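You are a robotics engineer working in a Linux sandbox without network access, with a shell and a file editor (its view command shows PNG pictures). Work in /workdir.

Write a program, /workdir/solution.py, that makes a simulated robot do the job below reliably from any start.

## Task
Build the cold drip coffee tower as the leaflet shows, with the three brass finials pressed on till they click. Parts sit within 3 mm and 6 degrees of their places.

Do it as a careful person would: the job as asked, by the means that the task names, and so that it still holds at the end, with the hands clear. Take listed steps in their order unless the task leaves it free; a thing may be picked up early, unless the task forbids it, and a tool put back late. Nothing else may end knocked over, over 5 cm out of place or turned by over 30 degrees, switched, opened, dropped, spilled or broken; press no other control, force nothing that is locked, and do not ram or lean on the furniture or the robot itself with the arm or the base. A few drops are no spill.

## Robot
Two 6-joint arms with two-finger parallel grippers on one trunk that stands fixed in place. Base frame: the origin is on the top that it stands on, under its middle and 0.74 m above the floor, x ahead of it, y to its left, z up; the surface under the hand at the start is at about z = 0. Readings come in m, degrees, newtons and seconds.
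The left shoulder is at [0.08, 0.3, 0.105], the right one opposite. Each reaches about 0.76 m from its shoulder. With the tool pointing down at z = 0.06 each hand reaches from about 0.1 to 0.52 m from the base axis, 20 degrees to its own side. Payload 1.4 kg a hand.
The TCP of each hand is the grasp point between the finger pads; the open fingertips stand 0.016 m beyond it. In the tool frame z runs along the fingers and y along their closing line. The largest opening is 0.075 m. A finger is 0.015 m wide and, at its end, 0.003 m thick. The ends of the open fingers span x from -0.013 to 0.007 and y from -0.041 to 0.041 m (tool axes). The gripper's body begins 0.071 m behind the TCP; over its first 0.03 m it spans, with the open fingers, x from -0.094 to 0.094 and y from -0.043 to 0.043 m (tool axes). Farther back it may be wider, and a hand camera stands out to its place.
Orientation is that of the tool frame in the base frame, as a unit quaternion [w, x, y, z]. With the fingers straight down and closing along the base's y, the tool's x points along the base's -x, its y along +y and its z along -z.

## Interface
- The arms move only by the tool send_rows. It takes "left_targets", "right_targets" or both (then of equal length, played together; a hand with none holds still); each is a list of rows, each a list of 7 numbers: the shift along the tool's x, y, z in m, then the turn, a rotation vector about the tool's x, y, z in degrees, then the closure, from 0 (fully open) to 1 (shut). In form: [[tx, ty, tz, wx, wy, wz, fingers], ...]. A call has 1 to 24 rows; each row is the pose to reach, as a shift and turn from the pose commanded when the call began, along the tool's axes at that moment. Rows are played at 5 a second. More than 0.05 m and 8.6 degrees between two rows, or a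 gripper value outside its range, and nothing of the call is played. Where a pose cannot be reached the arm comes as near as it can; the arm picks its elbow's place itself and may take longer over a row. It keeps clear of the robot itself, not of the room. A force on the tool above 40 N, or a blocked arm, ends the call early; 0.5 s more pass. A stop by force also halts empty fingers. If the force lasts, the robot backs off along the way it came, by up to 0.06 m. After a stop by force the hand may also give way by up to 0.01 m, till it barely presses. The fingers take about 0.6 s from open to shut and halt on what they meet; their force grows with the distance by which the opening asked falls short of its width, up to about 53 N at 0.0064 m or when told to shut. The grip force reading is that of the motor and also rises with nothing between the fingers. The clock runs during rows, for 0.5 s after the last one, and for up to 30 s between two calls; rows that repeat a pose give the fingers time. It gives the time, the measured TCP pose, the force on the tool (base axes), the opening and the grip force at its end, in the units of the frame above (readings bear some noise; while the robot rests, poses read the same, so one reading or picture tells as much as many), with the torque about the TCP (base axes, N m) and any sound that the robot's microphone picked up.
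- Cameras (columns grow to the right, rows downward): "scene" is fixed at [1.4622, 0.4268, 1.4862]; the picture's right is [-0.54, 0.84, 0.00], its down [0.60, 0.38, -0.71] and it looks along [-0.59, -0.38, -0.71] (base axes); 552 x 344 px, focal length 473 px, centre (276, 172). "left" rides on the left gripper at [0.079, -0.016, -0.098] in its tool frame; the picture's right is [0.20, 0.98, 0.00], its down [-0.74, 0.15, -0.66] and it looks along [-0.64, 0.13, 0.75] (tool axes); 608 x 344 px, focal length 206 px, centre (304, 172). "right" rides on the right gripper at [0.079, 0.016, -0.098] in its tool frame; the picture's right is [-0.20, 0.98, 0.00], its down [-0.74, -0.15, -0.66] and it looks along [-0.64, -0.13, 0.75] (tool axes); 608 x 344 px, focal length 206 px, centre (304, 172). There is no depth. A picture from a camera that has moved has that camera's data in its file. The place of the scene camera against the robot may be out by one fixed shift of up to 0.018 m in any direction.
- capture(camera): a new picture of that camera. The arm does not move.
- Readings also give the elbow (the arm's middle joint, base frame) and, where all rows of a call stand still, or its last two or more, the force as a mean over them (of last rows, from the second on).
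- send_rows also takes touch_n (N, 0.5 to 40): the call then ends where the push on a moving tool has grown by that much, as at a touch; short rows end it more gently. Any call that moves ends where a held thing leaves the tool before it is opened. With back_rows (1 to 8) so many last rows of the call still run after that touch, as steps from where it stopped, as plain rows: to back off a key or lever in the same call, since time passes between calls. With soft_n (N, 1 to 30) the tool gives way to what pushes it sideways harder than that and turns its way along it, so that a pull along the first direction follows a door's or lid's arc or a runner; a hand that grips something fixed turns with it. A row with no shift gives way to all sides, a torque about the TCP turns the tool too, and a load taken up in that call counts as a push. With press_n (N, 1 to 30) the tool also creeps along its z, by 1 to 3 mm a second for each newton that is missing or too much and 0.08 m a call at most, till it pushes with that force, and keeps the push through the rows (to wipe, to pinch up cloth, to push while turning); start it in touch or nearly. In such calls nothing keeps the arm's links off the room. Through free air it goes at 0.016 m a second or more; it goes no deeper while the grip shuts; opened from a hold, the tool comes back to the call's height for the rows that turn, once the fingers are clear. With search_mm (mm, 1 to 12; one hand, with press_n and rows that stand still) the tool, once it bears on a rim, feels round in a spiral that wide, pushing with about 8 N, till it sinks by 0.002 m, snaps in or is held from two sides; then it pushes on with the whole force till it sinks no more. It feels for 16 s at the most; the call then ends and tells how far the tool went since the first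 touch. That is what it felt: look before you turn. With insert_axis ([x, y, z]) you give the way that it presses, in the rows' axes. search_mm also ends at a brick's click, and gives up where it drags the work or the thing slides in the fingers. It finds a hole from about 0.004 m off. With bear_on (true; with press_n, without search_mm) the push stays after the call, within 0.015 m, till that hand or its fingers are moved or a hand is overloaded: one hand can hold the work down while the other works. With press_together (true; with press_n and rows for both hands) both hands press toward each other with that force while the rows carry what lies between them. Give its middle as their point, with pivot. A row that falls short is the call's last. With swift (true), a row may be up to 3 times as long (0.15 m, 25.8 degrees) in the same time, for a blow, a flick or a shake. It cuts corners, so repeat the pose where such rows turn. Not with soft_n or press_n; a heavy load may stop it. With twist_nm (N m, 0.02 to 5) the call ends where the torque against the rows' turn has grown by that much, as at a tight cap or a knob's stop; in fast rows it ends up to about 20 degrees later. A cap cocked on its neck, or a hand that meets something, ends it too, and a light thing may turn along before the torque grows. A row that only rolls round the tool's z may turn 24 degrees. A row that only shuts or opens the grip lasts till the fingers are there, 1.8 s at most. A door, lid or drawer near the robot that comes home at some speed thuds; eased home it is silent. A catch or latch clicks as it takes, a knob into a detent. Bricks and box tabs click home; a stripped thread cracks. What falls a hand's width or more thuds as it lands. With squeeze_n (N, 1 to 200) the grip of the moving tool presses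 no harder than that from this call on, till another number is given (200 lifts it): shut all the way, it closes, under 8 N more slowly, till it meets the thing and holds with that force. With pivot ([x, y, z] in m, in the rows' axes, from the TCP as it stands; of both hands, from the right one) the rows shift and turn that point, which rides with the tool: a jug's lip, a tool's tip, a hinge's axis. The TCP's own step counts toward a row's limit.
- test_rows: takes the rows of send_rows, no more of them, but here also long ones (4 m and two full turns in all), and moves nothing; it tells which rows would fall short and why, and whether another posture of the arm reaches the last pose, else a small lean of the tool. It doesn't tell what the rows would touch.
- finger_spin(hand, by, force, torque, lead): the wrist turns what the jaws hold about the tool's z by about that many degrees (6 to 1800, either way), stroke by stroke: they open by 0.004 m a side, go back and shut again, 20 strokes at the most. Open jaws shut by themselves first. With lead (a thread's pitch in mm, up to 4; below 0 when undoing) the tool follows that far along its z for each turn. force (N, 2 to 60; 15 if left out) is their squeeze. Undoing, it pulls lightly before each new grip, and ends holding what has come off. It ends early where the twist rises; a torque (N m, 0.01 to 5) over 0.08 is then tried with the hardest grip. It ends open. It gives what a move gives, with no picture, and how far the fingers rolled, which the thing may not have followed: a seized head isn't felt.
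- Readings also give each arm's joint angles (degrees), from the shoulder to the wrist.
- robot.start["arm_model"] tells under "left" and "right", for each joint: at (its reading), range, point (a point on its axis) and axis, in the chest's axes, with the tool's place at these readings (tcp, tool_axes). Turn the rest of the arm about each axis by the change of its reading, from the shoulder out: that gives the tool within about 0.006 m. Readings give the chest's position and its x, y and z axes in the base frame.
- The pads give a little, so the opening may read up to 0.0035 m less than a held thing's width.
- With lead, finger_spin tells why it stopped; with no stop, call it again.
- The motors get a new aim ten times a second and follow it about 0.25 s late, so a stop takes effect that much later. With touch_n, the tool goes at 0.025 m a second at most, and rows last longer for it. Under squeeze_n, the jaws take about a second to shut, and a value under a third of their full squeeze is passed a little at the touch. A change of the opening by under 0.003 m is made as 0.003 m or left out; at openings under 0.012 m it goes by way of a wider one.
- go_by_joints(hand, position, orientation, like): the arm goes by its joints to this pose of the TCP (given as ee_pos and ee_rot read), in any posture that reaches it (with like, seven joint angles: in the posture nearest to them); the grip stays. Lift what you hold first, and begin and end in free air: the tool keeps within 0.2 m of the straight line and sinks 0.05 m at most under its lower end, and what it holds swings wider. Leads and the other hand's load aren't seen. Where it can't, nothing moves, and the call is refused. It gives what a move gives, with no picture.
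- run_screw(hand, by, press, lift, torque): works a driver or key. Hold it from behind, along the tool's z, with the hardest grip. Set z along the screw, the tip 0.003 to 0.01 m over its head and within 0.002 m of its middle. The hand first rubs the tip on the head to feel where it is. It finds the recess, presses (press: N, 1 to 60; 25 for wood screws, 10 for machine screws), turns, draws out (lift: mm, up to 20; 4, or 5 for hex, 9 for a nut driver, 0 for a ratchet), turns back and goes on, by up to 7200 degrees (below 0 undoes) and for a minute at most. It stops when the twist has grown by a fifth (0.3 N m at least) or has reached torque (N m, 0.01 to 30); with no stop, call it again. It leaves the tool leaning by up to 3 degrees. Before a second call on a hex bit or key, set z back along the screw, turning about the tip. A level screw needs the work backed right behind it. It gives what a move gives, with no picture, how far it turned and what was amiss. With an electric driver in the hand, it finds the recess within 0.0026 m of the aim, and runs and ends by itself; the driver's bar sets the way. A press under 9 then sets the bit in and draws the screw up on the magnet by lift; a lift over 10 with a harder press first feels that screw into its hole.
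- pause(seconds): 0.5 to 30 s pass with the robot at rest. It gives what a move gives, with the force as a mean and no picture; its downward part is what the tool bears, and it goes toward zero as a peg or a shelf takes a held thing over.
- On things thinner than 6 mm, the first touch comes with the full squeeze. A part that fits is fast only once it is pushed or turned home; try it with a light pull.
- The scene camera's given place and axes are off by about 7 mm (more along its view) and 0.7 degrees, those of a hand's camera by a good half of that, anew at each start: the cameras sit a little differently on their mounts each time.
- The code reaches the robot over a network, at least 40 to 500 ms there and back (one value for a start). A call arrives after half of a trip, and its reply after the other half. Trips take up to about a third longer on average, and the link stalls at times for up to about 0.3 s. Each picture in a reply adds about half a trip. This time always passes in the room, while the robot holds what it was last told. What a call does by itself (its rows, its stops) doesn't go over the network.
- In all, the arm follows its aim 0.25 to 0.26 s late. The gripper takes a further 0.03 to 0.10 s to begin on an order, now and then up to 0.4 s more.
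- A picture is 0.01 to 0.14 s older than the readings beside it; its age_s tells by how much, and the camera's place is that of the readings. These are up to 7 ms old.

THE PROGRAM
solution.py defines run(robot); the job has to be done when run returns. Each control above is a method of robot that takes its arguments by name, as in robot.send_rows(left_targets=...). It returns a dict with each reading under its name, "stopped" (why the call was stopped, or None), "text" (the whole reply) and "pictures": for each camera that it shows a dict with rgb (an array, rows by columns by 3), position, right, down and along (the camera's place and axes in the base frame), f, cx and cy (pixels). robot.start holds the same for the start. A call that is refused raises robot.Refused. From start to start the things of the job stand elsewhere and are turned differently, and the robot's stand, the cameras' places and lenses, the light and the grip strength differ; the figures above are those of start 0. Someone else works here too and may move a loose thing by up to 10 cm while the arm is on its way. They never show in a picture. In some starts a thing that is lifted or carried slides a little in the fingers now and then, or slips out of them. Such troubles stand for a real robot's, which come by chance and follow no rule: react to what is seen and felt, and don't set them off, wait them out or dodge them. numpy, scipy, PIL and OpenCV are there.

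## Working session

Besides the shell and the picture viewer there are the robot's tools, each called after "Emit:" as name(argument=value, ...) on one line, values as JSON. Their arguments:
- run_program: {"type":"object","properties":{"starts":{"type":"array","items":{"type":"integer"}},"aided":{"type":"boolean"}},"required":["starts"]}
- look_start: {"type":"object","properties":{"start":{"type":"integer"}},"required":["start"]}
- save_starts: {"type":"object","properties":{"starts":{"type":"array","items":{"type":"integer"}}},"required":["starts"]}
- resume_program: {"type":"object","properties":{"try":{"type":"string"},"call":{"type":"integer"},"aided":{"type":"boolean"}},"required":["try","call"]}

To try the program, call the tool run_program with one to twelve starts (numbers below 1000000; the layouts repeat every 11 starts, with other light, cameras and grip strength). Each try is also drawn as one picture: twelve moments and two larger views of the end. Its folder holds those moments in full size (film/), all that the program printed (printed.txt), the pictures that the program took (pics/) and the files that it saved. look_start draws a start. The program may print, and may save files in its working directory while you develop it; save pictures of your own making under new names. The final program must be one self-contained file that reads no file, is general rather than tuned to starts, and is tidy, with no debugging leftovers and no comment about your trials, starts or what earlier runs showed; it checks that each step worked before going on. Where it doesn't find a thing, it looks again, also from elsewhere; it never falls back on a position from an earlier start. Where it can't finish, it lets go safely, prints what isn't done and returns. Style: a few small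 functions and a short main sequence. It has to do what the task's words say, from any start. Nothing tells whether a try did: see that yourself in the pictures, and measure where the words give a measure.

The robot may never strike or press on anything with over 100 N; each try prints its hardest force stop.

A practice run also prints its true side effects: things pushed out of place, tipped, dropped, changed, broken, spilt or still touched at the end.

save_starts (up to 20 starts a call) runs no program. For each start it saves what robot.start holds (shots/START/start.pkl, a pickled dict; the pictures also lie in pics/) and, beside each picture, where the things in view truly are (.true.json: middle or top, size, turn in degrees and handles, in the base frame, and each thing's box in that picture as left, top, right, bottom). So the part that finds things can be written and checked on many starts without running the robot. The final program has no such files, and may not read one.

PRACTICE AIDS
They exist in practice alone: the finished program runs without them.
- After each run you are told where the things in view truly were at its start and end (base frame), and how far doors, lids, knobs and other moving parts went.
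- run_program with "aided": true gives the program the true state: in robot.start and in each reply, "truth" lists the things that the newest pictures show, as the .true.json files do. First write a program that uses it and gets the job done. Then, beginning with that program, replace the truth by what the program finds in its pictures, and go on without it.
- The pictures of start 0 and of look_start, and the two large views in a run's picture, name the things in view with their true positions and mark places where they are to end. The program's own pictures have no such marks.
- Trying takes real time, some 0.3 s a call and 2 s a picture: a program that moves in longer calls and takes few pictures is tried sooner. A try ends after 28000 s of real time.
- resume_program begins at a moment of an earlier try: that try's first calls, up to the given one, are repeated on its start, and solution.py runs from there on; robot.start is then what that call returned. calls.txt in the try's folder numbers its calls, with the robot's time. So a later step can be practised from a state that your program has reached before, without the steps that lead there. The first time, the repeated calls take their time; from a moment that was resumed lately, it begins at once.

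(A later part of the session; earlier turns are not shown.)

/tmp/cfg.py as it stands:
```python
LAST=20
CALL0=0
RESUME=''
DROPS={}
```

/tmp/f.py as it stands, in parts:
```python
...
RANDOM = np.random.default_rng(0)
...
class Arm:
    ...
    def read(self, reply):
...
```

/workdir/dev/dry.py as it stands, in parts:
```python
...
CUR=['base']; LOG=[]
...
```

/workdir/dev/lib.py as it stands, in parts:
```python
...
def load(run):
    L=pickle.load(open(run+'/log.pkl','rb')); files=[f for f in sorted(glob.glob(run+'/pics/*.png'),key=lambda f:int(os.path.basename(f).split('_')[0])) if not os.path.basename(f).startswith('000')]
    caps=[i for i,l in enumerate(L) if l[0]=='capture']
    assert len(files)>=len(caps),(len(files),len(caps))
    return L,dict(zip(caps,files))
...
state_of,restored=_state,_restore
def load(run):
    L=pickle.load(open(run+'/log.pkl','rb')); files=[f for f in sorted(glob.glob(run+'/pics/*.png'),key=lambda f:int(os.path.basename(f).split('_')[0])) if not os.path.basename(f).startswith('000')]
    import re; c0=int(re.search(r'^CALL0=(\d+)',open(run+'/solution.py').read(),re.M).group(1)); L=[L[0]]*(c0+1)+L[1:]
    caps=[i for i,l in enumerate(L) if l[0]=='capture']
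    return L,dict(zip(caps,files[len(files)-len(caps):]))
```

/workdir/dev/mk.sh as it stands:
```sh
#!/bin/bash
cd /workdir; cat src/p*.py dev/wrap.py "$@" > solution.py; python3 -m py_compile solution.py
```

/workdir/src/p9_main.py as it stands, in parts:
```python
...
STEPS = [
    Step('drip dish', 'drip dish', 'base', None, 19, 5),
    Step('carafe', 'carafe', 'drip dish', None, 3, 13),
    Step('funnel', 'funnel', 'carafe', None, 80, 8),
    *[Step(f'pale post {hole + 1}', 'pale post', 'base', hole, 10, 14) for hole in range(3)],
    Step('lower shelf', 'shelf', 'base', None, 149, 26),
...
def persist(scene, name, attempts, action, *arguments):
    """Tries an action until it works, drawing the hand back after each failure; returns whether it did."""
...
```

```bash
cd /workdir && cat src/p1* src/p3* src/p6*
```

```text
"""Builds the cold drip coffee tower with the right hand while the left hand's camera looks on.

The parts are known by their shapes. Their outlines are fitted to the hand cameras' pictures, and one
Kalman filter keeps the places of all parts together with the errors of the arms and cameras.
Lengths are in metres and angles in degrees unless a name or comment says otherwise.
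"""
import collections
import contextlib
import functools
import itertools

import cv2
import numpy as np
from numpy.linalg import inv, norm
from scipy.spatial import ConvexHull
from scipy.spatial.transform import Rotation

MM = 0.001
RANDOM = np.random.default_rng(0)


class Trouble(Exception):
    """A step did not work."""


class Unreachable(Trouble):
    """The arm cannot get there, and has not moved."""


# ---------------------------------------------------------------- frames

def shift(x=0.0, y=0.0, z=0.0):
    """Shifted frame, or a stack of them."""
    frame = np.zeros(np.shape(x + y + z) + (4, 4)) + np.eye(4)
    frame[..., 0, 3], frame[..., 1, 3], frame[..., 2, 3] = x, y, z
    return frame


def turn(axis, angle):
    """Frame, or stack of frames, turned about 'x', 'y' or 'z'."""
    i, j = {'x': (1, 2), 'y': (2, 0), 'z': (0, 1)}[axis]
    frame = np.zeros(np.shape(angle) + (4, 4)) + np.eye(4)
    frame[..., i, i] = frame[..., j, j] = np.cos(np.radians(angle))
    frame[..., j, i] = np.sin(np.radians(angle))
    frame[..., i, j] = -frame[..., j, i]
    return frame


def from_twist(twist):
    """Frame of a shift and a rotation vector in radians."""
    frame = shift(*twist[:3])
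    frame[:3, :3] = cv2.Rodrigues(np.array(twist[3:], float))[0]
    return frame


def to_twist(frame):
    return np.r_[frame[:3, 3], Rotation.from_matrix(frame[:3, :3]).as_rotvec()]


def adjoint(frame):
    """Takes a small twist about a frame to the same twist about the origin."""
    matrix = np.kron(np.eye(2), frame[:3, :3])
    matrix[:3, 3:] = np.cross(frame[:3, 3], frame[:3, :3].T).T
    return matrix


def carry(frame, points):
    return points @ np.swapaxes(frame[..., :3, :3], -1, -2) + frame[..., None, :3, 3]


def unit(vectors):
    return vectors / (norm(vectors, axis=-1, keepdims=True) + 1e-12)


def lean(frame):
    """Angle between a frame's z axis and the vertical."""
    return np.degrees(np.arccos(np.clip(frame[2, 2], -1, 1)))


def apart(frame, goal):
    """One length for how far a frame is shifted and turned from another."""
    off = inv(goal) @ frame
    return max(norm(off[:3, 3] * [1, 1, 0.7]), 0.04 * norm(to_twist(off)[3:]))


def spread(across, up, tilt, spin):
    """Standard deviations of a twist, from millimetres and degrees."""
    return np.r_[across * MM, across * MM, up * MM, np.radians([tilt, tilt, spin])]


def pointing(heading, tilt):
    """Tool tilted from straight down toward a heading, jaws level and the camera on the low side."""
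    return turn('z', heading) @ turn('y', 180 - tilt)


# ---------------------------------------------------------------- kinematics

JOINTS = [('z', shift(0.06, -0.3, 0.105)), ('y', shift(x=0.02)), ('y', shift(z=0.264)),
          ('y', shift(-0.06, 0, 0.245)), ('x', shift(z=0.074)), ('y', shift())]
SHOULDER = JOINTS[0][1][:2, 3]
FLANGE = turn('x', -90) @ shift(0.044, 0, 0.1664)
LIMITS = np.array([[-148, -88, 2, -88, 12, -118], [173, 118, 175, 88, 168, 118]])
STIFFNESS = np.radians([80, 80, 80, 10, 10, 10])  # N m per degree
MIRROR = {'right': np.eye(4), 'left': np.diag([1.0, -1, 1, 1])}


def forward(hand, joints):
    """Frames of the six links and of the tool, for one posture or a stack of them."""
    frames = [np.eye(4)]
    for (axis, offset), angle in zip(JOINTS, np.moveaxis(joints, -1, 0)):
        frames.append(frames[-1] @ offset @ turn(axis, angle))
    return [MIRROR[hand] @ frame @ MIRROR[hand] for frame in frames[1:] + [frames[-1] @ FLANGE]]


def inverse(hand, tool):
    """Elbow-up joint angles for a tool frame or a stack of them; NaN where there are none."""
    wrist = inv(JOINTS[0][1]) @ MIRROR[hand] @ tool @ MIRROR[hand] @ inv(FLANGE)
    heading = np.degrees(np.arctan2(wrist[..., 1, 3], wrist[..., 0, 3]))
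    wrist = turn('z', -heading) @ wrist
    pitch = (np.arctan2(wrist[..., 0, 1], wrist[..., 2, 1]) + np.pi / 2) % (2 * np.pi) - np.pi / 2
    out = wrist[..., 0, 3] - 0.02 - 0.074 * np.sin(pitch)
    up = wrist[..., 2, 3] - 0.074 * np.cos(pitch)
    upper, fore = 0.264, np.hypot(0.06, 0.245)
    cosine = (out ** 2 + up ** 2 - upper ** 2 - fore ** 2) / (2 * upper * fore)
    bend = np.arccos(np.where(abs(cosine) < 0.98, cosine, np.nan))
    shoulder = np.arctan2(out, up) - np.arctan2(fore * np.sin(bend), upper + fore * np.cos(bend))
    elbow = bend + np.arctan2(0.06, 0.245)
    return np.degrees(np.stack([np.radians(heading), shoulder, elbow, pitch - shoulder - elbow,
                                np.arccos(np.clip(wrist[..., 1, 1], -1, 1)),
                                np.arctan2(wrist[..., 1, 0], -wrist[..., 1, 2])], -1))


def overhang(joints):
    """How far the wrist stands out from the shoulder's axis."""
    upper, fore, wrist = np.radians(np.moveaxis(np.cumsum(joints[..., 1:4], axis=-1), -1, 0))
    return 0.02 + 0.264 * np.sin(upper) + 0.245 * np.sin(fore) - 0.06 * np.cos(fore) + 0.074 * np.sin(wrist)


def joint_twists(hand, frames):
    """The twist about the origin that one radian of each joint gives the tool, as columns."""
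    axes = np.array([frame[:3, 'xyz'.index(axis)] * (1 if axis == 'y' else MIRROR[hand][1, 1])
                     for (axis, _), frame in zip(JOINTS, frames)])
    return np.c_[np.cross([frame[:3, 3] for frame in frames[:6]], axes), axes].T


def gravity_torques(hand, joints):
    frames = forward(hand, joints)
    twists, at = joint_twists(hand, frames), [frame[:3, 3] for frame in frames]
    masses = [(2, 1.4, (at[1] + at[2]) / 2), (3, 1.0, (at[2] + at[3]) / 2), (4, 0.85, at[4]),
              (6, 0.8, (frames[6] @ [-0.04, 0, -0.1, 1])[:3])]
    return sum((np.arange(6) < moved_by) * (np.array([0, 0, -1, -y, x, 0]) @ twists) * 9.81 * mass
               for moved_by, mass, (x, y, _) in masses)


# ---------------------------------------------------------------- what is believed

class Belief:
    """Mean and covariance of everything that is estimated. As a parent of things it stands for the room."""

    def __init__(self, size=250):
        self.mean, self.cov, self.used = np.zeros(size), np.zeros((size, size)), 0
        self.pose, self.jacobian = np.eye(4), np.zeros((6, size))

    def claim(self, sigma):
        slot = slice(self.used, self.used + len(sigma))
        self.used = slot.stop
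        self.forget(slot, sigma)
        return slot

    def forget(self, slot, sigma, keep=0.0):
        """Keeps a share of the entries' values and lets them relax toward the given spread."""
        keep = keep + np.zeros(len(sigma))
        self.mean[slot] *= keep
        self.cov[slot] *= keep[:, None]
        self.cov[:, slot] *= keep
        self.loosen(slot, sigma * np.sqrt(1 - keep ** 2))

    def loosen(self, slot, sigma):
        self.cov[slot, slot] += np.diag(np.square(sigma))

    @contextlib.contextmanager
    def trial(self):
        """What is learnt within is dropped afterwards."""
        mean, cov = self.mean.copy(), self.cov.copy()
        yield
        self.mean, self.cov = mean, cov

    def measure(self, effect, miss, sigma):
        gain = self.cov @ effect.T @ inv(effect @ self.cov @ effect.T + np.eye(len(miss)) * sigma ** 2)
        self.mean, self.cov = self.mean + gain @ miss, self.cov - gain @ effect @ self.cov


class Thing:
    """A rigid thing that rides on its parent, off by an estimated twist. It has no parent until it is found."""

    def __init__(self, belief, kind):
        self.belief, self.kind, self.shape = belief, kind, SHAPES.get(kind)
        self.slot, self.parent, self.built = belief.claim(np.zeros(6)), None, None
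        self.hints = []  # poses that it has had before it was taken or lost

    def put(self, parent, pose, sigma, pivot=None):
        """Starts the estimate afresh. The spread is taken about the pivot, an upright frame by default."""
        pivot = shift(*pose[:3, 3]) if pivot is None else pivot
        self.parent, self.pivot, self.rest = parent, inv(parent.pose) @ pivot, inv(pivot) @ pose
        self.belief.forget(self.slot, sigma)

    def loosen(self, sigma):
        self.belief.loosen(self.slot, sigma)

    def loosen_along(self, step):
        step = np.r_[step @ (self.parent.pose @ self.pivot)[:3, :3], 0, 0, 0]
        self.belief.cov[self.slot, self.slot] += np.outer(step, step)

    def lose(self):
        self.hints, self.parent = [self.pose] + self.hints[-1:], None

    @property
    def root(self):
        return self.parent.root if isinstance(self.parent, Thing) else self

    @property
    def known(self):
        return self.root.parent is not None

    @property
    def anchor(self):
        return self.parent.pose @ self.pivot @ from_twist(self.belief.mean[self.slot])

    @property
    def pose(self):
        """Where it is or, while it is lost, where it was last."""
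        return self.anchor @ self.rest if self.parent else self.hints[0]

    @property
    def middle(self):
        return carry(self.pose, self.shape.middle[None])[0]

    @property
    def jacobian(self):
        """The thing's twist about the origin for a change in each entry of the belief."""
        jacobian, axes = self.parent.jacobian.copy(), self.parent.pose @ self.pivot
        axes[:3, 3] = self.anchor[:3, 3]
        jacobian[:, self.slot] = adjoint(axes)
        return jacobian


class Mast:
    """The bearer of the fixed camera."""
    RANGE = 3.0

    def __init__(self, belief, picture):
        self.camera, self.lens, self.table_colour = Thing(belief, 'camera'), belief.claim([0.009, 1.0, 1.0]), None
        pose = np.r_[np.transpose([picture[key] for key in ('right', 'down', 'along', 'position')]), [[0, 0, 0, 1]]]
        self.camera.put(belief, pose, spread(11, 11, 0.5, 0.5))


class Arm:
    """An arm whose tool is truly off its readings: as if each joint had a fixed error, a sag and some play,
    and the stand were shifted so as to make up for these in the starting posture."""
    RANGE = 0.45  # up to here its camera is trusted in a search
    OFFSET = np.array([0, 0, 0.5, 2.5, 0, 0])
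    FIXED = np.r_[0.5, 0.8, 1.0, 2.8, 0.8, 1.6,  0, 0.1, 0.2, 0.5, 1.0, 0.1,  0, 0.3, 0, 0.1, 0.5, 0.3]
    PLAY = np.array([0.35, 0.3, 0.25, 0.3, 0.45, 0.45])
    MOUNT = shift(0.079, 0.016, -0.098) @ turn('z', 101.54) @ turn('x', -41.03)

    def __init__(self, belief, hand, reply):
        self.belief, self.hand, self.joints, self.cached = belief, hand, None, (None, None)
        self.errors = belief.claim(np.r_[self.FIXED, self.PLAY])
        self.stand = belief.claim(spread(20, 12, 0.6, 0))
        self.lens = belief.claim([0.009, 1.0, 1.0])
        self.camera, self.fingers = Thing(belief, 'camera'), Thing(belief, 'fingers')
        self.read(reply)
        belief.measure((adjoint(shift(*-self.pose[:3, 3])) @ self.jacobian)[:3],
                       (forward(hand, self.joints)[6] - self.pose)[:3, 3], 0.002)
        self.camera.put(self, self.pose @ MIRROR[hand] @ self.MOUNT @ np.diag([MIRROR[hand][1, 1], 1, 1, 1]),
                        spread(3.5, 3.5, 0.4, 0.4))
        self.fingers.put(self, self.pose, np.zeros(6))
        self.command, self.closure, self.way = self.joints, 0.0, np.zeros(6)
        self.table_colour, self.load = None, None

    def read(self, reply):
        joints = np.array(reply[self.hand + '_joint angles'])[[0, 1, 3, 4, 5, 6]]
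        if self.joints is not None:
            travel = abs(joints - self.joints)
            self.belief.forget(slice(self.errors.stop - 6, self.errors.stop), self.PLAY,
                               np.exp(-travel / 8 - 0.06 * (travel.max() > 0.15)))
        self.reply, self.joints, self.opening = reply, joints, reply[self.hand + '_opening']
        self.terms, self.fingers.shape = self.error_terms(joints), jaws(round(self.opening, 4))

    def loosen(self, times):
        self.belief.loosen(self.errors, times * 0.1 * np.r_[self.FIXED, self.PLAY])
        self.belief.loosen(self.stand, times * spread(1, 0.6, 0.06, 0.03))

    def error_terms(self, joints):
        load = gravity_torques(self.hand, joints)
        return np.hstack([np.diag(term) for term in (np.ones(6), load, np.tanh(load / 0.1), np.ones(6))])

    def reading_for(self, joints):
        """What the joints will read when they truly stand at these angles."""
        terms = self.error_terms(joints - self.true_joints + self.joints)
        terms[:, -6:] *= np.exp(-abs(joints - self.true_joints) / 8)
        return joints - self.OFFSET - terms @ self.belief.mean[self.errors]

    @property
    def true_joints(self):
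        return self.joints + self.OFFSET + self.terms @ self.belief.mean[self.errors]

    @property
    def base(self):
        return shift(0.005, 0, -0.002) @ turn('y', -0.6) @ from_twist(self.belief.mean[self.stand])

    def frames(self, joints):
        base = self.base
        return [base @ frame for frame in forward(self.hand, joints)]

    def reach(self, tool):
        """True joint angles for a tool frame or a stack of them; NaN where there are none."""
        return inverse(self.hand, inv(self.base) @ tool)

    def headroom(self, joints):
        """How many degrees each joint of true postures keeps from its limits, both as read and as it really stands."""
        readings, real = joints - self.true_joints + self.joints, self.physical(joints)
        room = [readings - LIMITS[0], LIMITS[1] - readings, real - LIMITS[0] + 2, LIMITS[1] + 2 - real]
        return np.nan_to_num(np.min(room, axis=0), nan=-90)

    def relieved(self, tools, pivots):
        """Tool frames, tipped up about pivot frames as far as the arm's reach or the wrist's limit demands."""
        for _ in range(5):
            joints = self.reach(tools)
            pitch = joints[..., 3]
            excess = np.maximum(2.5 - self.headroom(joints)[..., 3], 0) * (pitch > 0) + 5 * np.isnan(pitch)
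            about = shift(*np.moveaxis(pivots[..., :3, 3], -1, 0)) @ turn('z', joints[..., 0] * MIRROR[self.hand][1, 1])
            tools = about @ turn('y', -0.55 * excess) @ inv(about) @ tools
        return tools

    @property
    def links(self):
        key = np.r_[self.true_joints, self.belief.mean[self.stand]].tobytes()
        if key != self.cached[0]:
            self.cached = key, self.frames(self.true_joints)
        return self.cached[1]

    @property
    def pose(self):
        return self.links[-1]

    @property
    def jacobian(self):
        jacobian = self.belief.jacobian.copy()
        jacobian[:, self.errors] = np.radians(joint_twists(self.hand, self.links)) @ self.terms
        jacobian[:, self.stand] = np.eye(6)
        return jacobian

    def physical(self, joints):
        """The angles that the links really take, on the unshifted stand, to bring the tool where it is believed."""
        real = inverse(self.hand, self.frames(joints)[6])
        return np.where((abs(real - joints) < 45).all(-1, keepdims=True), real, joints)

    def bodies(self, real, carried=()):
        """Shapes and frames of the links at their real angles, and of things that ride on the tool."""
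        frames = forward(self.hand, real)
        return ([(shape, frames[number] @ MIRROR[self.hand]) for number, shape in LINKS]
                + [(shape, frames[6] @ grip) for shape, grip in carried])

    def camera_at(self, tools):
        return tools @ inv(self.pose) @ self.camera.pose


# ---------------------------------------------------------------- moving

BACKLASH = np.array([0.17, 0.32, 0.36, 0.28, 0.2, 0.18])  # command that friction swallows when a joint reverses
FULL_OPENING = 0.075
PARKED = np.array([-20, -25, 65, 78, 90, 0])


def row_length(joints):
    """The steps between postures, each as a share of the longest row that is used."""
    tools = forward('right', joints)[6]
    spin = np.degrees(Rotation.from_matrix((inv(tools[:-1]) @ tools[1:])[:, :3, :3]).magnitude())
    return np.maximum.reduce([norm(np.diff(tools[:, :3, 3], axis=0), axis=1) / 0.045, spin / 7.5,
                              abs(np.diff(joints, axis=0)).max(1) / 11])


def send(scene, arm, commands):
    """Plays a list of joint commands as rows, and raises if the arm is stopped or cannot follow."""
    line = np.array([arm.command, *commands])
    line = np.concatenate([np.linspace(start, end, 2 + int(length))[1:]
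                           for start, end, length in zip(line, line[1:], row_length(line))])
    for batch in np.split(line, range(24, len(line), 24)):
        twists = map(to_twist, inv(forward(arm.hand, arm.command)[6]) @ forward(arm.hand, batch)[6])
        rows = [[*twist[:3].tolist(), *np.degrees(twist[3:]).tolist(), arm.closure] for twist in twists]
        reply = scene.robot.send_rows(**{arm.hand + '_targets': rows})
        for step in np.diff([arm.command, *batch], axis=0):
            arm.way = np.where(abs(step) > 0.02, np.sign(step), arm.way)
        for each in scene.arms.values():
            each.read(reply)
        halted = reply['stopped'] or 'out of reach' in reply['text'] and 'the arm fell short'
        arm.command = arm.joints if halted else batch[-1]
        scene.clicks += any(sound in str(reply.get('heard')) for sound in ('snap', 'click'))
        scene.knocks += any(cause in str(reply['stopped']) for cause in ('blocked', 'force'))
        if arm.load and arm.opening < 0.5 * arm.width:
            arm.load.lose()
            arm.load, halted = None, 'the part has slipped out of the fingers'
        if halted:
            raise Trouble(halted)
    return reply


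def travel(scene, arm, goal):
    """Takes the arm to a posture by a free way, slowly near both ends."""
    path = route(Space(scene, arm), arm.true_joints, goal)
    fine = np.concatenate([between(start, end, 0.002)[1:] for start, end in zip(path, path[1:])])
    step = row_length(np.array([path[0], *fine]))
    pace = np.minimum(0.22 + 0.3 * np.minimum(step.cumsum(), step.sum() - step.cumsum()), 0.8)
    rows = np.flatnonzero(np.diff(np.floor((step / pace).cumsum())))
    lag = arm.command - arm.joints - arm.way * BACKLASH / 2
    arm.loosen(1)
    send(scene, arm, [arm.reading_for(fine[row]) + lag * (1 - row / len(fine)) for row in [*rows, len(fine) - 1]])


def park(scene, arm):
    """Folds the arm up high, turned to where it is clear of things."""
    postures = PARKED + np.outer(np.array([0, -25, 25, -50, 50]) - 40 * (arm.hand == 'right'), np.eye(6)[0])
    travel(scene, arm, postures[Space(scene, arm).gaps(postures)[0].argmax()])


def glide(scene, arm, tool, pace=0.008):
    """Moves the tool straight to a frame near by, allowing for the joints' friction."""
    twist = to_twist(inv(arm.pose) @ tool)
    count = 1 + int(max(norm(twist[:3]), 0.15 * norm(twist[3:])) / pace)
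    line = arm.reach(np.array([arm.pose @ from_twist(twist * (row + 1) / count) for row in range(count)]))
    if np.isnan(line).any() or abs(np.diff([arm.true_joints, *line], axis=0)).max() > 25:
        raise Unreachable('out of reach')
    change = line - arm.true_joints
    reverses = (abs(change[-1]) > 0.12) & (np.sign(change[-1]) != arm.way)
    commands = arm.command + change + reverses * np.sign(change[-1]) * BACKLASH
    return send(scene, arm, np.clip(commands, LIMITS[0] + 0.1, LIMITS[1] - 0.1))


def settle(scene, arm, thing, goal, within, pace=0.008):
    """Glides until the fingers, or what they hold, are believed to stand in the goal frame; returns the rest."""
    for glides_left in (3, 2, 1, 0):
        hold = inv(thing.pose) @ arm.pose
        tool = arm.relieved(goal @ hold, goal)
        rest = apart(thing.pose, tool @ inv(hold))
        if rest < within or not glides_left:
            return rest
        if norm(glide(scene, arm, tool, pace)[arm.hand + '_ft_force']) > 20:
            push(scene, arm, goal[:3, 3], np.zeros(3))
            raise Trouble('something is in the way')


def yielding(arm, joints, point, force):
    """How many degrees each soft joint gives as the tool presses on a point with this force."""
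    return np.r_[force, np.cross(point, force)] @ joint_twists(arm.hand, arm.frames(joints)) / STIFFNESS


def push(scene, arm, point, force):
    """Sets the command so far beyond the readings that the tool presses on a point with this force."""
    command = np.clip(arm.joints + yielding(arm, arm.true_joints, point, force), LIMITS[0] + 0.1, LIMITS[1] - 0.1)
    return send(scene, arm, np.linspace(arm.command, command, 3 + int(abs(command - arm.command).max() / 2))[1:])


def set_jaws(scene, arm, opening):
    arm.closure = float(np.clip(1 - opening / FULL_OPENING, 0, 1))
    send(scene, arm, [arm.command] * 2)


def look(scene, arm):
    return View(scene, arm, scene.robot.capture(camera=arm.hand)['pictures'][arm.hand])
```

```bash
cd /workdir && cat src/p5* && cat dev/lib.py dev/go.py
```

```text
# ---------------------------------------------------------------- planning

KEEP_OUT = 0.032  # the arms refuse to come closer than this to the robot's other parts
LEVER = np.array([7, 7, 6, 4, 3, 2]) * MM  # about how far a degree of each joint moves the hand
# What stands on the table, in groups that are sought together; and what stands in the rack, and where.
INVENTORY = [['base', 'shelf', 'shelf'], ['rack', 'leaflet'], ['drip dish', 'funnel', 'filter', 'spreader', 'lid'],
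             ['carafe', 'coffee cylinder', 'globe']]
STOCK = [(kind, shift(x, y, z))
         for kind, y, z in (('dark post', 0, 0.022), ('pale post', 0.05, 0.008), ('finial', -0.05, 0.022))
         for x in (-0.026, 0.024, 0.074)] + [('needle', shift(-0.074, 0, 0.004))]


class Scene:
    def __init__(self, robot):
        self.robot, self.belief, self.site = robot, Belief(), None
        self.ground = []  # places that are known to be on the table
        self.clicks = self.knocks = self.failures = 0
        self.arms = {hand: Arm(self.belief, hand, robot.start) for hand in MIRROR}
        self.worker = self.arms['right']  # the left arm works only to fetch what this one cannot get at
        self.mast = Mast(self.belief, robot.start['pictures']['scene'])
        self.safe_height = 0.27  # above all that may stand where it is not believed to
        self.things = [Thing(self.belief, kind) for kinds in INVENTORY for kind in kinds]
        rack, = self.every('rack')
        rack.put(self.belief, np.eye(4), np.zeros(6))
        for kind, offset in STOCK:
            self.things.append(Thing(self.belief, kind))
            self.things[-1].put(rack, offset, spread(1.5, 1, 1, 0))
        rack.parent = None

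    def every(self, *kinds):
        return [thing for thing in self.things if thing.kind in kinds]

    def gap(self, thing, poses):
        """How far a thing would keep from all others in a pose, or in each of a stack of them."""
        return np.min([other.shape.distance(carry(inv(other.pose) @ poses, thing.shape.dots)).min(-1)
                       for other in self.things if other.known and other is not thing], axis=0)

    def solids(self):
        """Owner, shape and pose of all that is known to stand in the room."""
        solids = [(thing, thing.shape, thing.pose) for thing in self.things if thing.known]
        for arm in self.arms.values():
            solids += [(arm, shape, pose) for shape, pose in arm.bodies(arm.physical(arm.true_joints))]
            solids += [(arm, STAND, MIRROR[arm.hand]), (arm.fingers, arm.fingers.shape, arm.pose)]
        return solids + [(None, POLE, np.eye(4))]


class Space:
    """The room as one arm meets it. What its tool carries may come as close as it likes to the things touched.

    What rides on a lost thing is avoided where it was last. After repeated failures the ease is scattered,
    so that another way gets its turn.
    """

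    def __init__(self, scene, arm, touched=(), carried=None, expected=()):
        held = [(thing.shape, inv(arm.pose) @ thing.pose) for thing in (arm.fingers, arm.load) if thing]
        astray = [thing for thing in scene.things if not thing.known and thing.parent and thing.root.hints]
        self.arm, self.carried, self.safe_height = arm, carried or held, 0.2 if astray else scene.safe_height
        solids = [solid for solid in scene.solids() if solid[0] not in (arm, arm.fingers, arm.load or arm)]
        solids += [(thing, thing.shape, thing.pose) for thing in astray]
        solids += [(None, shape, pose) for shape, pose in expected]
        self.owners, self.touched, self.scatter = [solid[0] for solid in solids], touched, 0.4 * (scene.failures > 1)
        self.obstacles = [(shape, inv(pose)) for _, shape, pose in solids]
        self.balls = np.array([[*carry(pose, shape.middle[None])[0], shape.radius] for _, shape, pose in solids])
        self.robot = np.array([owner not in scene.things for owner in self.owners])
        self.untouched = np.array([owner not in touched for owner in self.owners])

    def nearest(self, shape, pose, gap, which, more=()):
        """Lowers the gap, for a stack of poses of a shape, to its distance from some of the obstacles."""
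        middle = carry(pose, shape.middle[None])
        near = (norm(middle - self.balls[:, :3], axis=2) < self.balls[:, 3] + shape.radius + gap[:, None]).any(0)
        for solid, into in [*itertools.compress(self.obstacles, near & which), *more]:
            close = solid.box_distance(carry(into, middle)[:, 0]) < shape.radius + np.maximum(gap, 0)
            if close.any():
                dots = carry((into @ pose)[close], shape.dots)
                gap[close] = np.minimum(gap[close], solid.distance(dots, np.maximum(gap[close, None], 1e-6)).min(1))
        return gap

    def gaps(self, joints):
        """For a stack of postures: the gap to the nearest thing (0.03 at most), and that to the table.

        The wrist also keeps away from the shoulder's axis, where the arm would swing round.
        """
        arm, real = self.arm, self.arm.physical(joints)
        bodies = arm.bodies(real, self.carried)
        gap = np.minimum(np.minimum(overhang(real), overhang(joints)) - 0.025, 0.03)
        for shape, pose in arm.bodies(real - arm.true_joints + arm.joints, self.carried):
            gap = self.nearest(shape, pose, gap + KEEP_OUT, self.robot) - KEEP_OUT
        own = [(STAND, MIRROR[arm.hand]), (bodies[0][0], inv(bodies[0][1]))]
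        for number, (shape, pose) in enumerate(bodies):
            avoided = ~self.robot & (self.untouched | (number < len(LINKS)))
            gap = self.nearest(shape, pose, gap, avoided, own * (number > 1))
        return gap, np.min([carry(pose, shape.corners)[..., 2].min(1) for shape, pose in bodies[1:]], axis=0)

    def ease(self, tools):
        """How easily rows of tool frames are reached: 1 or more is ample, below 0 is impossible."""
        joints = self.arm.reach(tools)
        ease = np.fmin(self.arm.headroom(joints).min(-1) / 2.5, (overhang(joints) - 0.02) / 0.06).min(1)
        if (ease > 0).any():
            gap, height = self.gaps(joints[ease > 0].reshape(-1, 6))
            least = np.minimum(gap, np.where(height > 0.001, np.inf, height - 0.001)).reshape(-1, tools.shape[1]).min(1)
            ease[ease > 0] = np.minimum(ease[ease > 0], least / 0.015)
        return (np.minimum(ease, 1) + 0.1 * np.minimum(ease, 2)) * RANDOM.uniform(1 - self.scatter, 1, len(ease))

    def open_view(self, eye, target, spare, unless=()):
        """Whether nothing but the things named stands between the eye and what lies within spare of the target."""
        line = np.linspace(eye, target + unit(eye - target) * spare, 40)
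        near = (norm(line[:, None] - self.balls[:, :3], axis=2) < self.balls[:, 3]).any(0)
        near &= [owner not in unless for owner in self.owners]
        return all(solid.distance(carry(into, line)).min() > 0.004
                   for solid, into in itertools.compress(self.obstacles, near))


def off_centre(cameras, target):
    """How far a point lies from the part of the picture that the fingers leave free; 1 is that part's border."""
    right, down, ahead = np.einsum('ni,nij->jn', unit(target - cameras[:, :3, 3]), cameras[:, :3, :3])
    return np.hypot(right / 0.75, (down + 0.33) / 0.28) + 9 * (ahead < 0)


def between(start, end, step):
    return np.linspace(start, end, 2 + int(norm((end - start) * LEVER) / step))


def route(space, start, goal):
    """Postures to pass through, well clear of things and, away from the ends, above all loose parts."""
    ends = np.array([start, goal])
    (end_gaps, end_heights), end_places = space.gaps(ends), space.arm.frames(ends)[6][:, :2, 3]

    def free_part(line):
        gap, height = space.gaps(line)
        away = norm((line[:, None] - ends) * LEVER, axis=2)
        aside = norm(space.arm.frames(line)[6][:, None, :2, 3] - end_places, axis=2)
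        free = ((gap > np.minimum(0.027 * care, (end_gaps + 0.2 * care * away).min(1) - 0.001))
                & (height > np.minimum(space.safe_height, (end_heights + 0.7 * care * aside).min(1) - 0.003)))
        return line[:len(line) if free.all() else free.argmin()]

    def passable(first, last):
        line = between(first, last, 0.015)
        return len(free_part(line[1::4])) == len(line[1::4]) and len(free_part(line)) == len(line)

    for care in (1, 0.6, 0.3):
        path = [start, goal] if passable(start, goal) else grow_trees(free_part, ends)
        if path:
            break
    else:
        raise Unreachable('no free way for the arm')
    for _ in range(40 * (len(path) > 2)):
        first, last = np.sort(RANDOM.choice(len(path) - 1, 2, replace=len(path) < 3))
        cut = [path[i] + (path[i + 1] - path[i]) * np.clip(RANDOM.uniform(-0.4, 1.4), 0, 1) for i in (first, last)]
        if first < last and passable(*cut):
            path = path[:first + 1] + cut + path[last + 1:]
            path = path[:1] + [joints for before, joints in zip(path, path[1:]) if norm(joints - before) > 1e-6]
    return path


def grow_trees(free_part, ends):
    """Grows a random tree from each end until the two meet; each node is the path that leads to it."""
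    low = np.maximum(ends.min(0) - [35, 50, 60, 40, 25, 25], LIMITS[0] + 8)
    high = np.minimum(ends.max(0) + [35, 15, 25, 30, 25, 25], LIMITS[1] - 5)
    trees = [[[ends[0]]], [[ends[1]]]]
    for attempt in range(250):
        aim = RANDOM.uniform(low, high)
        for side, length in ((attempt % 2, 12), (1 - attempt % 2, None)):
            nearest = min(trees[side], key=lambda path: norm((path[-1] - aim) * LEVER))
            line = between(nearest[-1], aim, 0.015)[1:]
            reached = free_part(line[:length])
            if not len(reached):
                break
            trees[side].append(nearest + [reached[-1]])
            if length is None and len(reached) == len(line):
                return trees[0][-1] + trees[1][-1][-2::-1]
            aim = reached[-1]
    return None


def viewpoint(space, target, distance, slope, across=None, spare=0.05, unless=()):
    """A posture from which the camera sees the target from about that far and at about that slope.

    The line of sight is square to the direction across, if one is given.
    """
    arm, found = space.arm, []
    low, high = np.array([[-120, -70, 25, -70, 28, -105], [150 if arm.hand == 'right' else 105, 70, 155, 84, 152, 105]])

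    def seeing(joints):
        tools = arm.frames(joints)[6]
        cameras = arm.camera_at(tools)
        sight, astray = target - cameras[:, :3, 3], off_centre(cameras, target)
        cost = (2 * abs(np.log(norm(sight, axis=1) / distance)) + astray ** 2
                + abs(np.degrees(np.arcsin(-unit(sight)[:, 2])) - slope) / 25
                + 0.6 * norm((joints - arm.true_joints) * LEVER, axis=1))
        if across is not None:
            cost += 1.5 * (unit(sight[:, :2]) @ unit(across[:2])) ** 2
        usable = (astray < 0.9) & (np.minimum(tools[:, 2, 3], cameras[:, 2, 3] - 0.02) > space.safe_height)
        order = np.argsort(cost)
        order = order[usable[order]]
        for first in range(0, min(len(order), 900), 60):
            some = order[first:first + 60]
            gap, height = space.gaps(joints[some])
            for index in some[(gap >= 0.025) & (height > space.safe_height) & (arm.headroom(joints[some]).min(1) > 1)]:
                if space.open_view(cameras[index, :3, 3], target, spare, unless):
                    yield joints[index]

    for scatter in (None, 14, 9, 5):
        trials = (RANDOM.choice(found, 4000) + RANDOM.normal(0, scatter, (4000, 6)) if found
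                  else RANDOM.uniform(low, high, (30000, 6)))
        found = list(itertools.islice(seeing(np.clip([*found, *trials], low, high)), 12))
    if not found:
        raise Unreachable('no place to look from')
    return found[0]


import sys, os, glob, pickle, time
sys.path.insert(0,'/workdir/dev'); os.chdir('/workdir')
for _f in sorted(glob.glob('/workdir/src/p*.py')): exec(compile(open(_f).read(),_f,'exec'))
np.set_printoptions(precision=4,suppress=True,linewidth=200)
from mont import mont
def overlay(view,things,S=2,crop=None,gamma=0.8,marks=True):
    im=cv2.resize((255*(view.picture['rgb']/255.)**gamma).astype(np.uint8),None,fx=S,fy=S,interpolation=cv2.INTER_CUBIC)
    for t in things:
        if not t.parent: continue
        P,uv,n,m,room=view.contour(t)
        if not len(P): continue
        off,b=view.edges(uv,n,m,room,1.5)
        for p,o,bb in zip(uv,off,b):
            c=(0,255,0) if abs(o)<0.8 and bb>0.35 else (255,0,0)
            cv2.circle(im,tuple((((p+0.5)*S-0.5)*16).astype(int).tolist()),int(16*(0.6 if S<3 else 1)),c,-1,cv2.LINE_AA,4)
    if crop is not None: x0,y0,x1,y1=[int(v*S) for v in crop]; im=im[max(y0,0):y1,max(x0,0):x1]
    return im
KIND={'tower base':'base','tower shelf':'shelf','drip dish':'drip dish','small carafe':'carafe','white funnel':'funnel','pale post':'pale post','dark post':'dark post','coffee cylinder':'coffee cylinder','steel filter':'filter','red spreader':'spreader','water globe':'globe','globe lid':'lid','drip needle':'needle','brass finial':'finial'}
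def truth_pose(t):
    k=KIND.get(t['name'])
    if k is None: return None,None
    c=np.array(t['centre']); T=shift(c[0],c[1],t['foot_top_z'][0])
    if k in('base','shelf'): T=T@turn('z',t['yaw']+90)@shift(x=-0.01675)
    return k,T
def tlist(r):
    T=r['truth']; return T['things'] if isinstance(T,dict) else T
def replay(run):
    """yields (index, merged reply, hand, picture) for captures; calls on_read for moves"""
    L=pickle.load(open(run+'/log.pkl','rb')); return L
exec(open('/workdir/dev/wrap.py').read()); look=_look
class Still:
    def __init__(s,start): s.start=start
def load(run):
    L=pickle.load(open(run+'/log.pkl','rb')); files=[f for f in sorted(glob.glob(run+'/pics/*.png'),key=lambda f:int(os.path.basename(f).split('_')[0])) if not os.path.basename(f).startswith('000')]
    caps=[i for i,l in enumerate(L) if l[0]=='capture']
    assert len(files)>=len(caps),(len(files),len(caps))
    return L,dict(zip(caps,files))
def picture(L,files,i):
    h=L[i][1]['camera']; return dict(L[i][2]['pictures'][h],rgb=cv2.imread(files[i])[...,::-1].copy())
def views(run,scene=None):
    L,files=load(run); sc=scene or Scene(Still(L[0][2]))
    for h,a in sc.arms.items(): View(sc,a,L[0][2]['pictures'][h]).fit(a.fingers)
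    yield sc
    for i,(name,kw,r) in enumerate(L):
        if i and 'right_ee_pos' in r:
            for a in sc.arms.values(): a.read(r)
        if name=='capture': yield View(sc,sc.arms[kw['camera']],picture(L,files,i))
def all_truth(run):
    L=pickle.load(open(run+'/log.pkl','rb')); T={}
    for _,_,r in L:
        if r.get('truth'):
            for t in tlist(r): T.setdefault((t['name'],tuple(t['centre'])),t)
    return list(T.values())
_runs={}
def snap(run,i):
    if run not in _runs: _runs[run]=load(run)
    L,files=_runs[run]; h=L[i][1]['camera']; sc=_restore(pickle.load(open(f'{run}/snap/{i:03d}_{h}.pkl','rb')))
    return View(sc,sc.arms[h],picture(L,files,i))

state_of,restored=_state,_restore
def load(run):
    L=pickle.load(open(run+'/log.pkl','rb')); files=[f for f in sorted(glob.glob(run+'/pics/*.png'),key=lambda f:int(os.path.basename(f).split('_')[0])) if not os.path.basename(f).startswith('000')]
    import re; c0=int(re.search(r'^CALL0=(\d+)',open(run+'/solution.py').read(),re.M).group(1)); L=[L[0]]*(c0+1)+L[1:]
    caps=[i for i,l in enumerate(L) if l[0]=='capture']
    return L,dict(zip(caps,files[len(files)-len(caps):]))
"""python3 dev/go.py LAST [run step]: builds solution.py for the truth-started test, optionally resumed"""
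import sys,glob,base64,zlib,os
os.chdir('/workdir'); last=int(sys.argv[1]); res,call='',0
if len(sys.argv)>2:
    f=glob.glob(f'runs/{sys.argv[2]}/snap/step{int(sys.argv[3]):02d}_*.pkl')[0]; call=int(f.split('_')[-1][:-4])
    res=base64.b64encode(zlib.compress(open(f,'rb').read())).decode(); print('resume',sys.argv[2],'call',call)
open('/tmp/cfg.py','w').write(f'LAST={last}\nCALL0={call}\nRESUME={res!r}\nDROPS={os.environ.get("DROPS","{}")}\n')
os.system('dev/mk.sh /tmp/cfg.py dev/s2.py '+os.environ.get('EXTRA',''))
```

```bash
cd /workdir && export OMP_NUM_THREADS=1 OPENBLAS_NUM_THREADS=1 && cat > dev/n1.py <<'EOF'
"""state before the needle for each layout (dry), then ease by tilt"""
src=open('/workdir/dev/dry.py').read().split("if __name__")[0]
exec(src)
def pre(s):
    global print,RANDOM
    sc=restored(pickle.load(open(f'/tmp/fnd/{s}.pkl','rb')),R); print=lambda *a:None; RANDOM=np.random.default_rng(s)
    for a in sc.arms.values(): a.command=a.joints; a.closure=0.84*(a.hand=='left'); a.way=np.zeros(6)
    for step in STEPS[:-1]:
        CUR[0]=step.kind
        ok=persist(sc,step.name,4,build,step)
    pickle.dump(state_of(sc),open(f'/tmp/fnd/needle{s}.pkl','wb'))
    return s
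if __name__=='__main__':
    import multiprocessing as mp
    with mp.Pool(2) as p:
        for r in p.imap(pre,[int(a) for a in sys.argv[1:]]): sys.stdout.write(f'{r}\n')
EOF
time python3 dev/n1.py 0 1 2 3 4 5 6 7 8 9 10
```

```text
0
1
2
3
4
5
6
7
8
9
10
real	2m55.552s
user	5m33.345s
sys	0m10.090s
```

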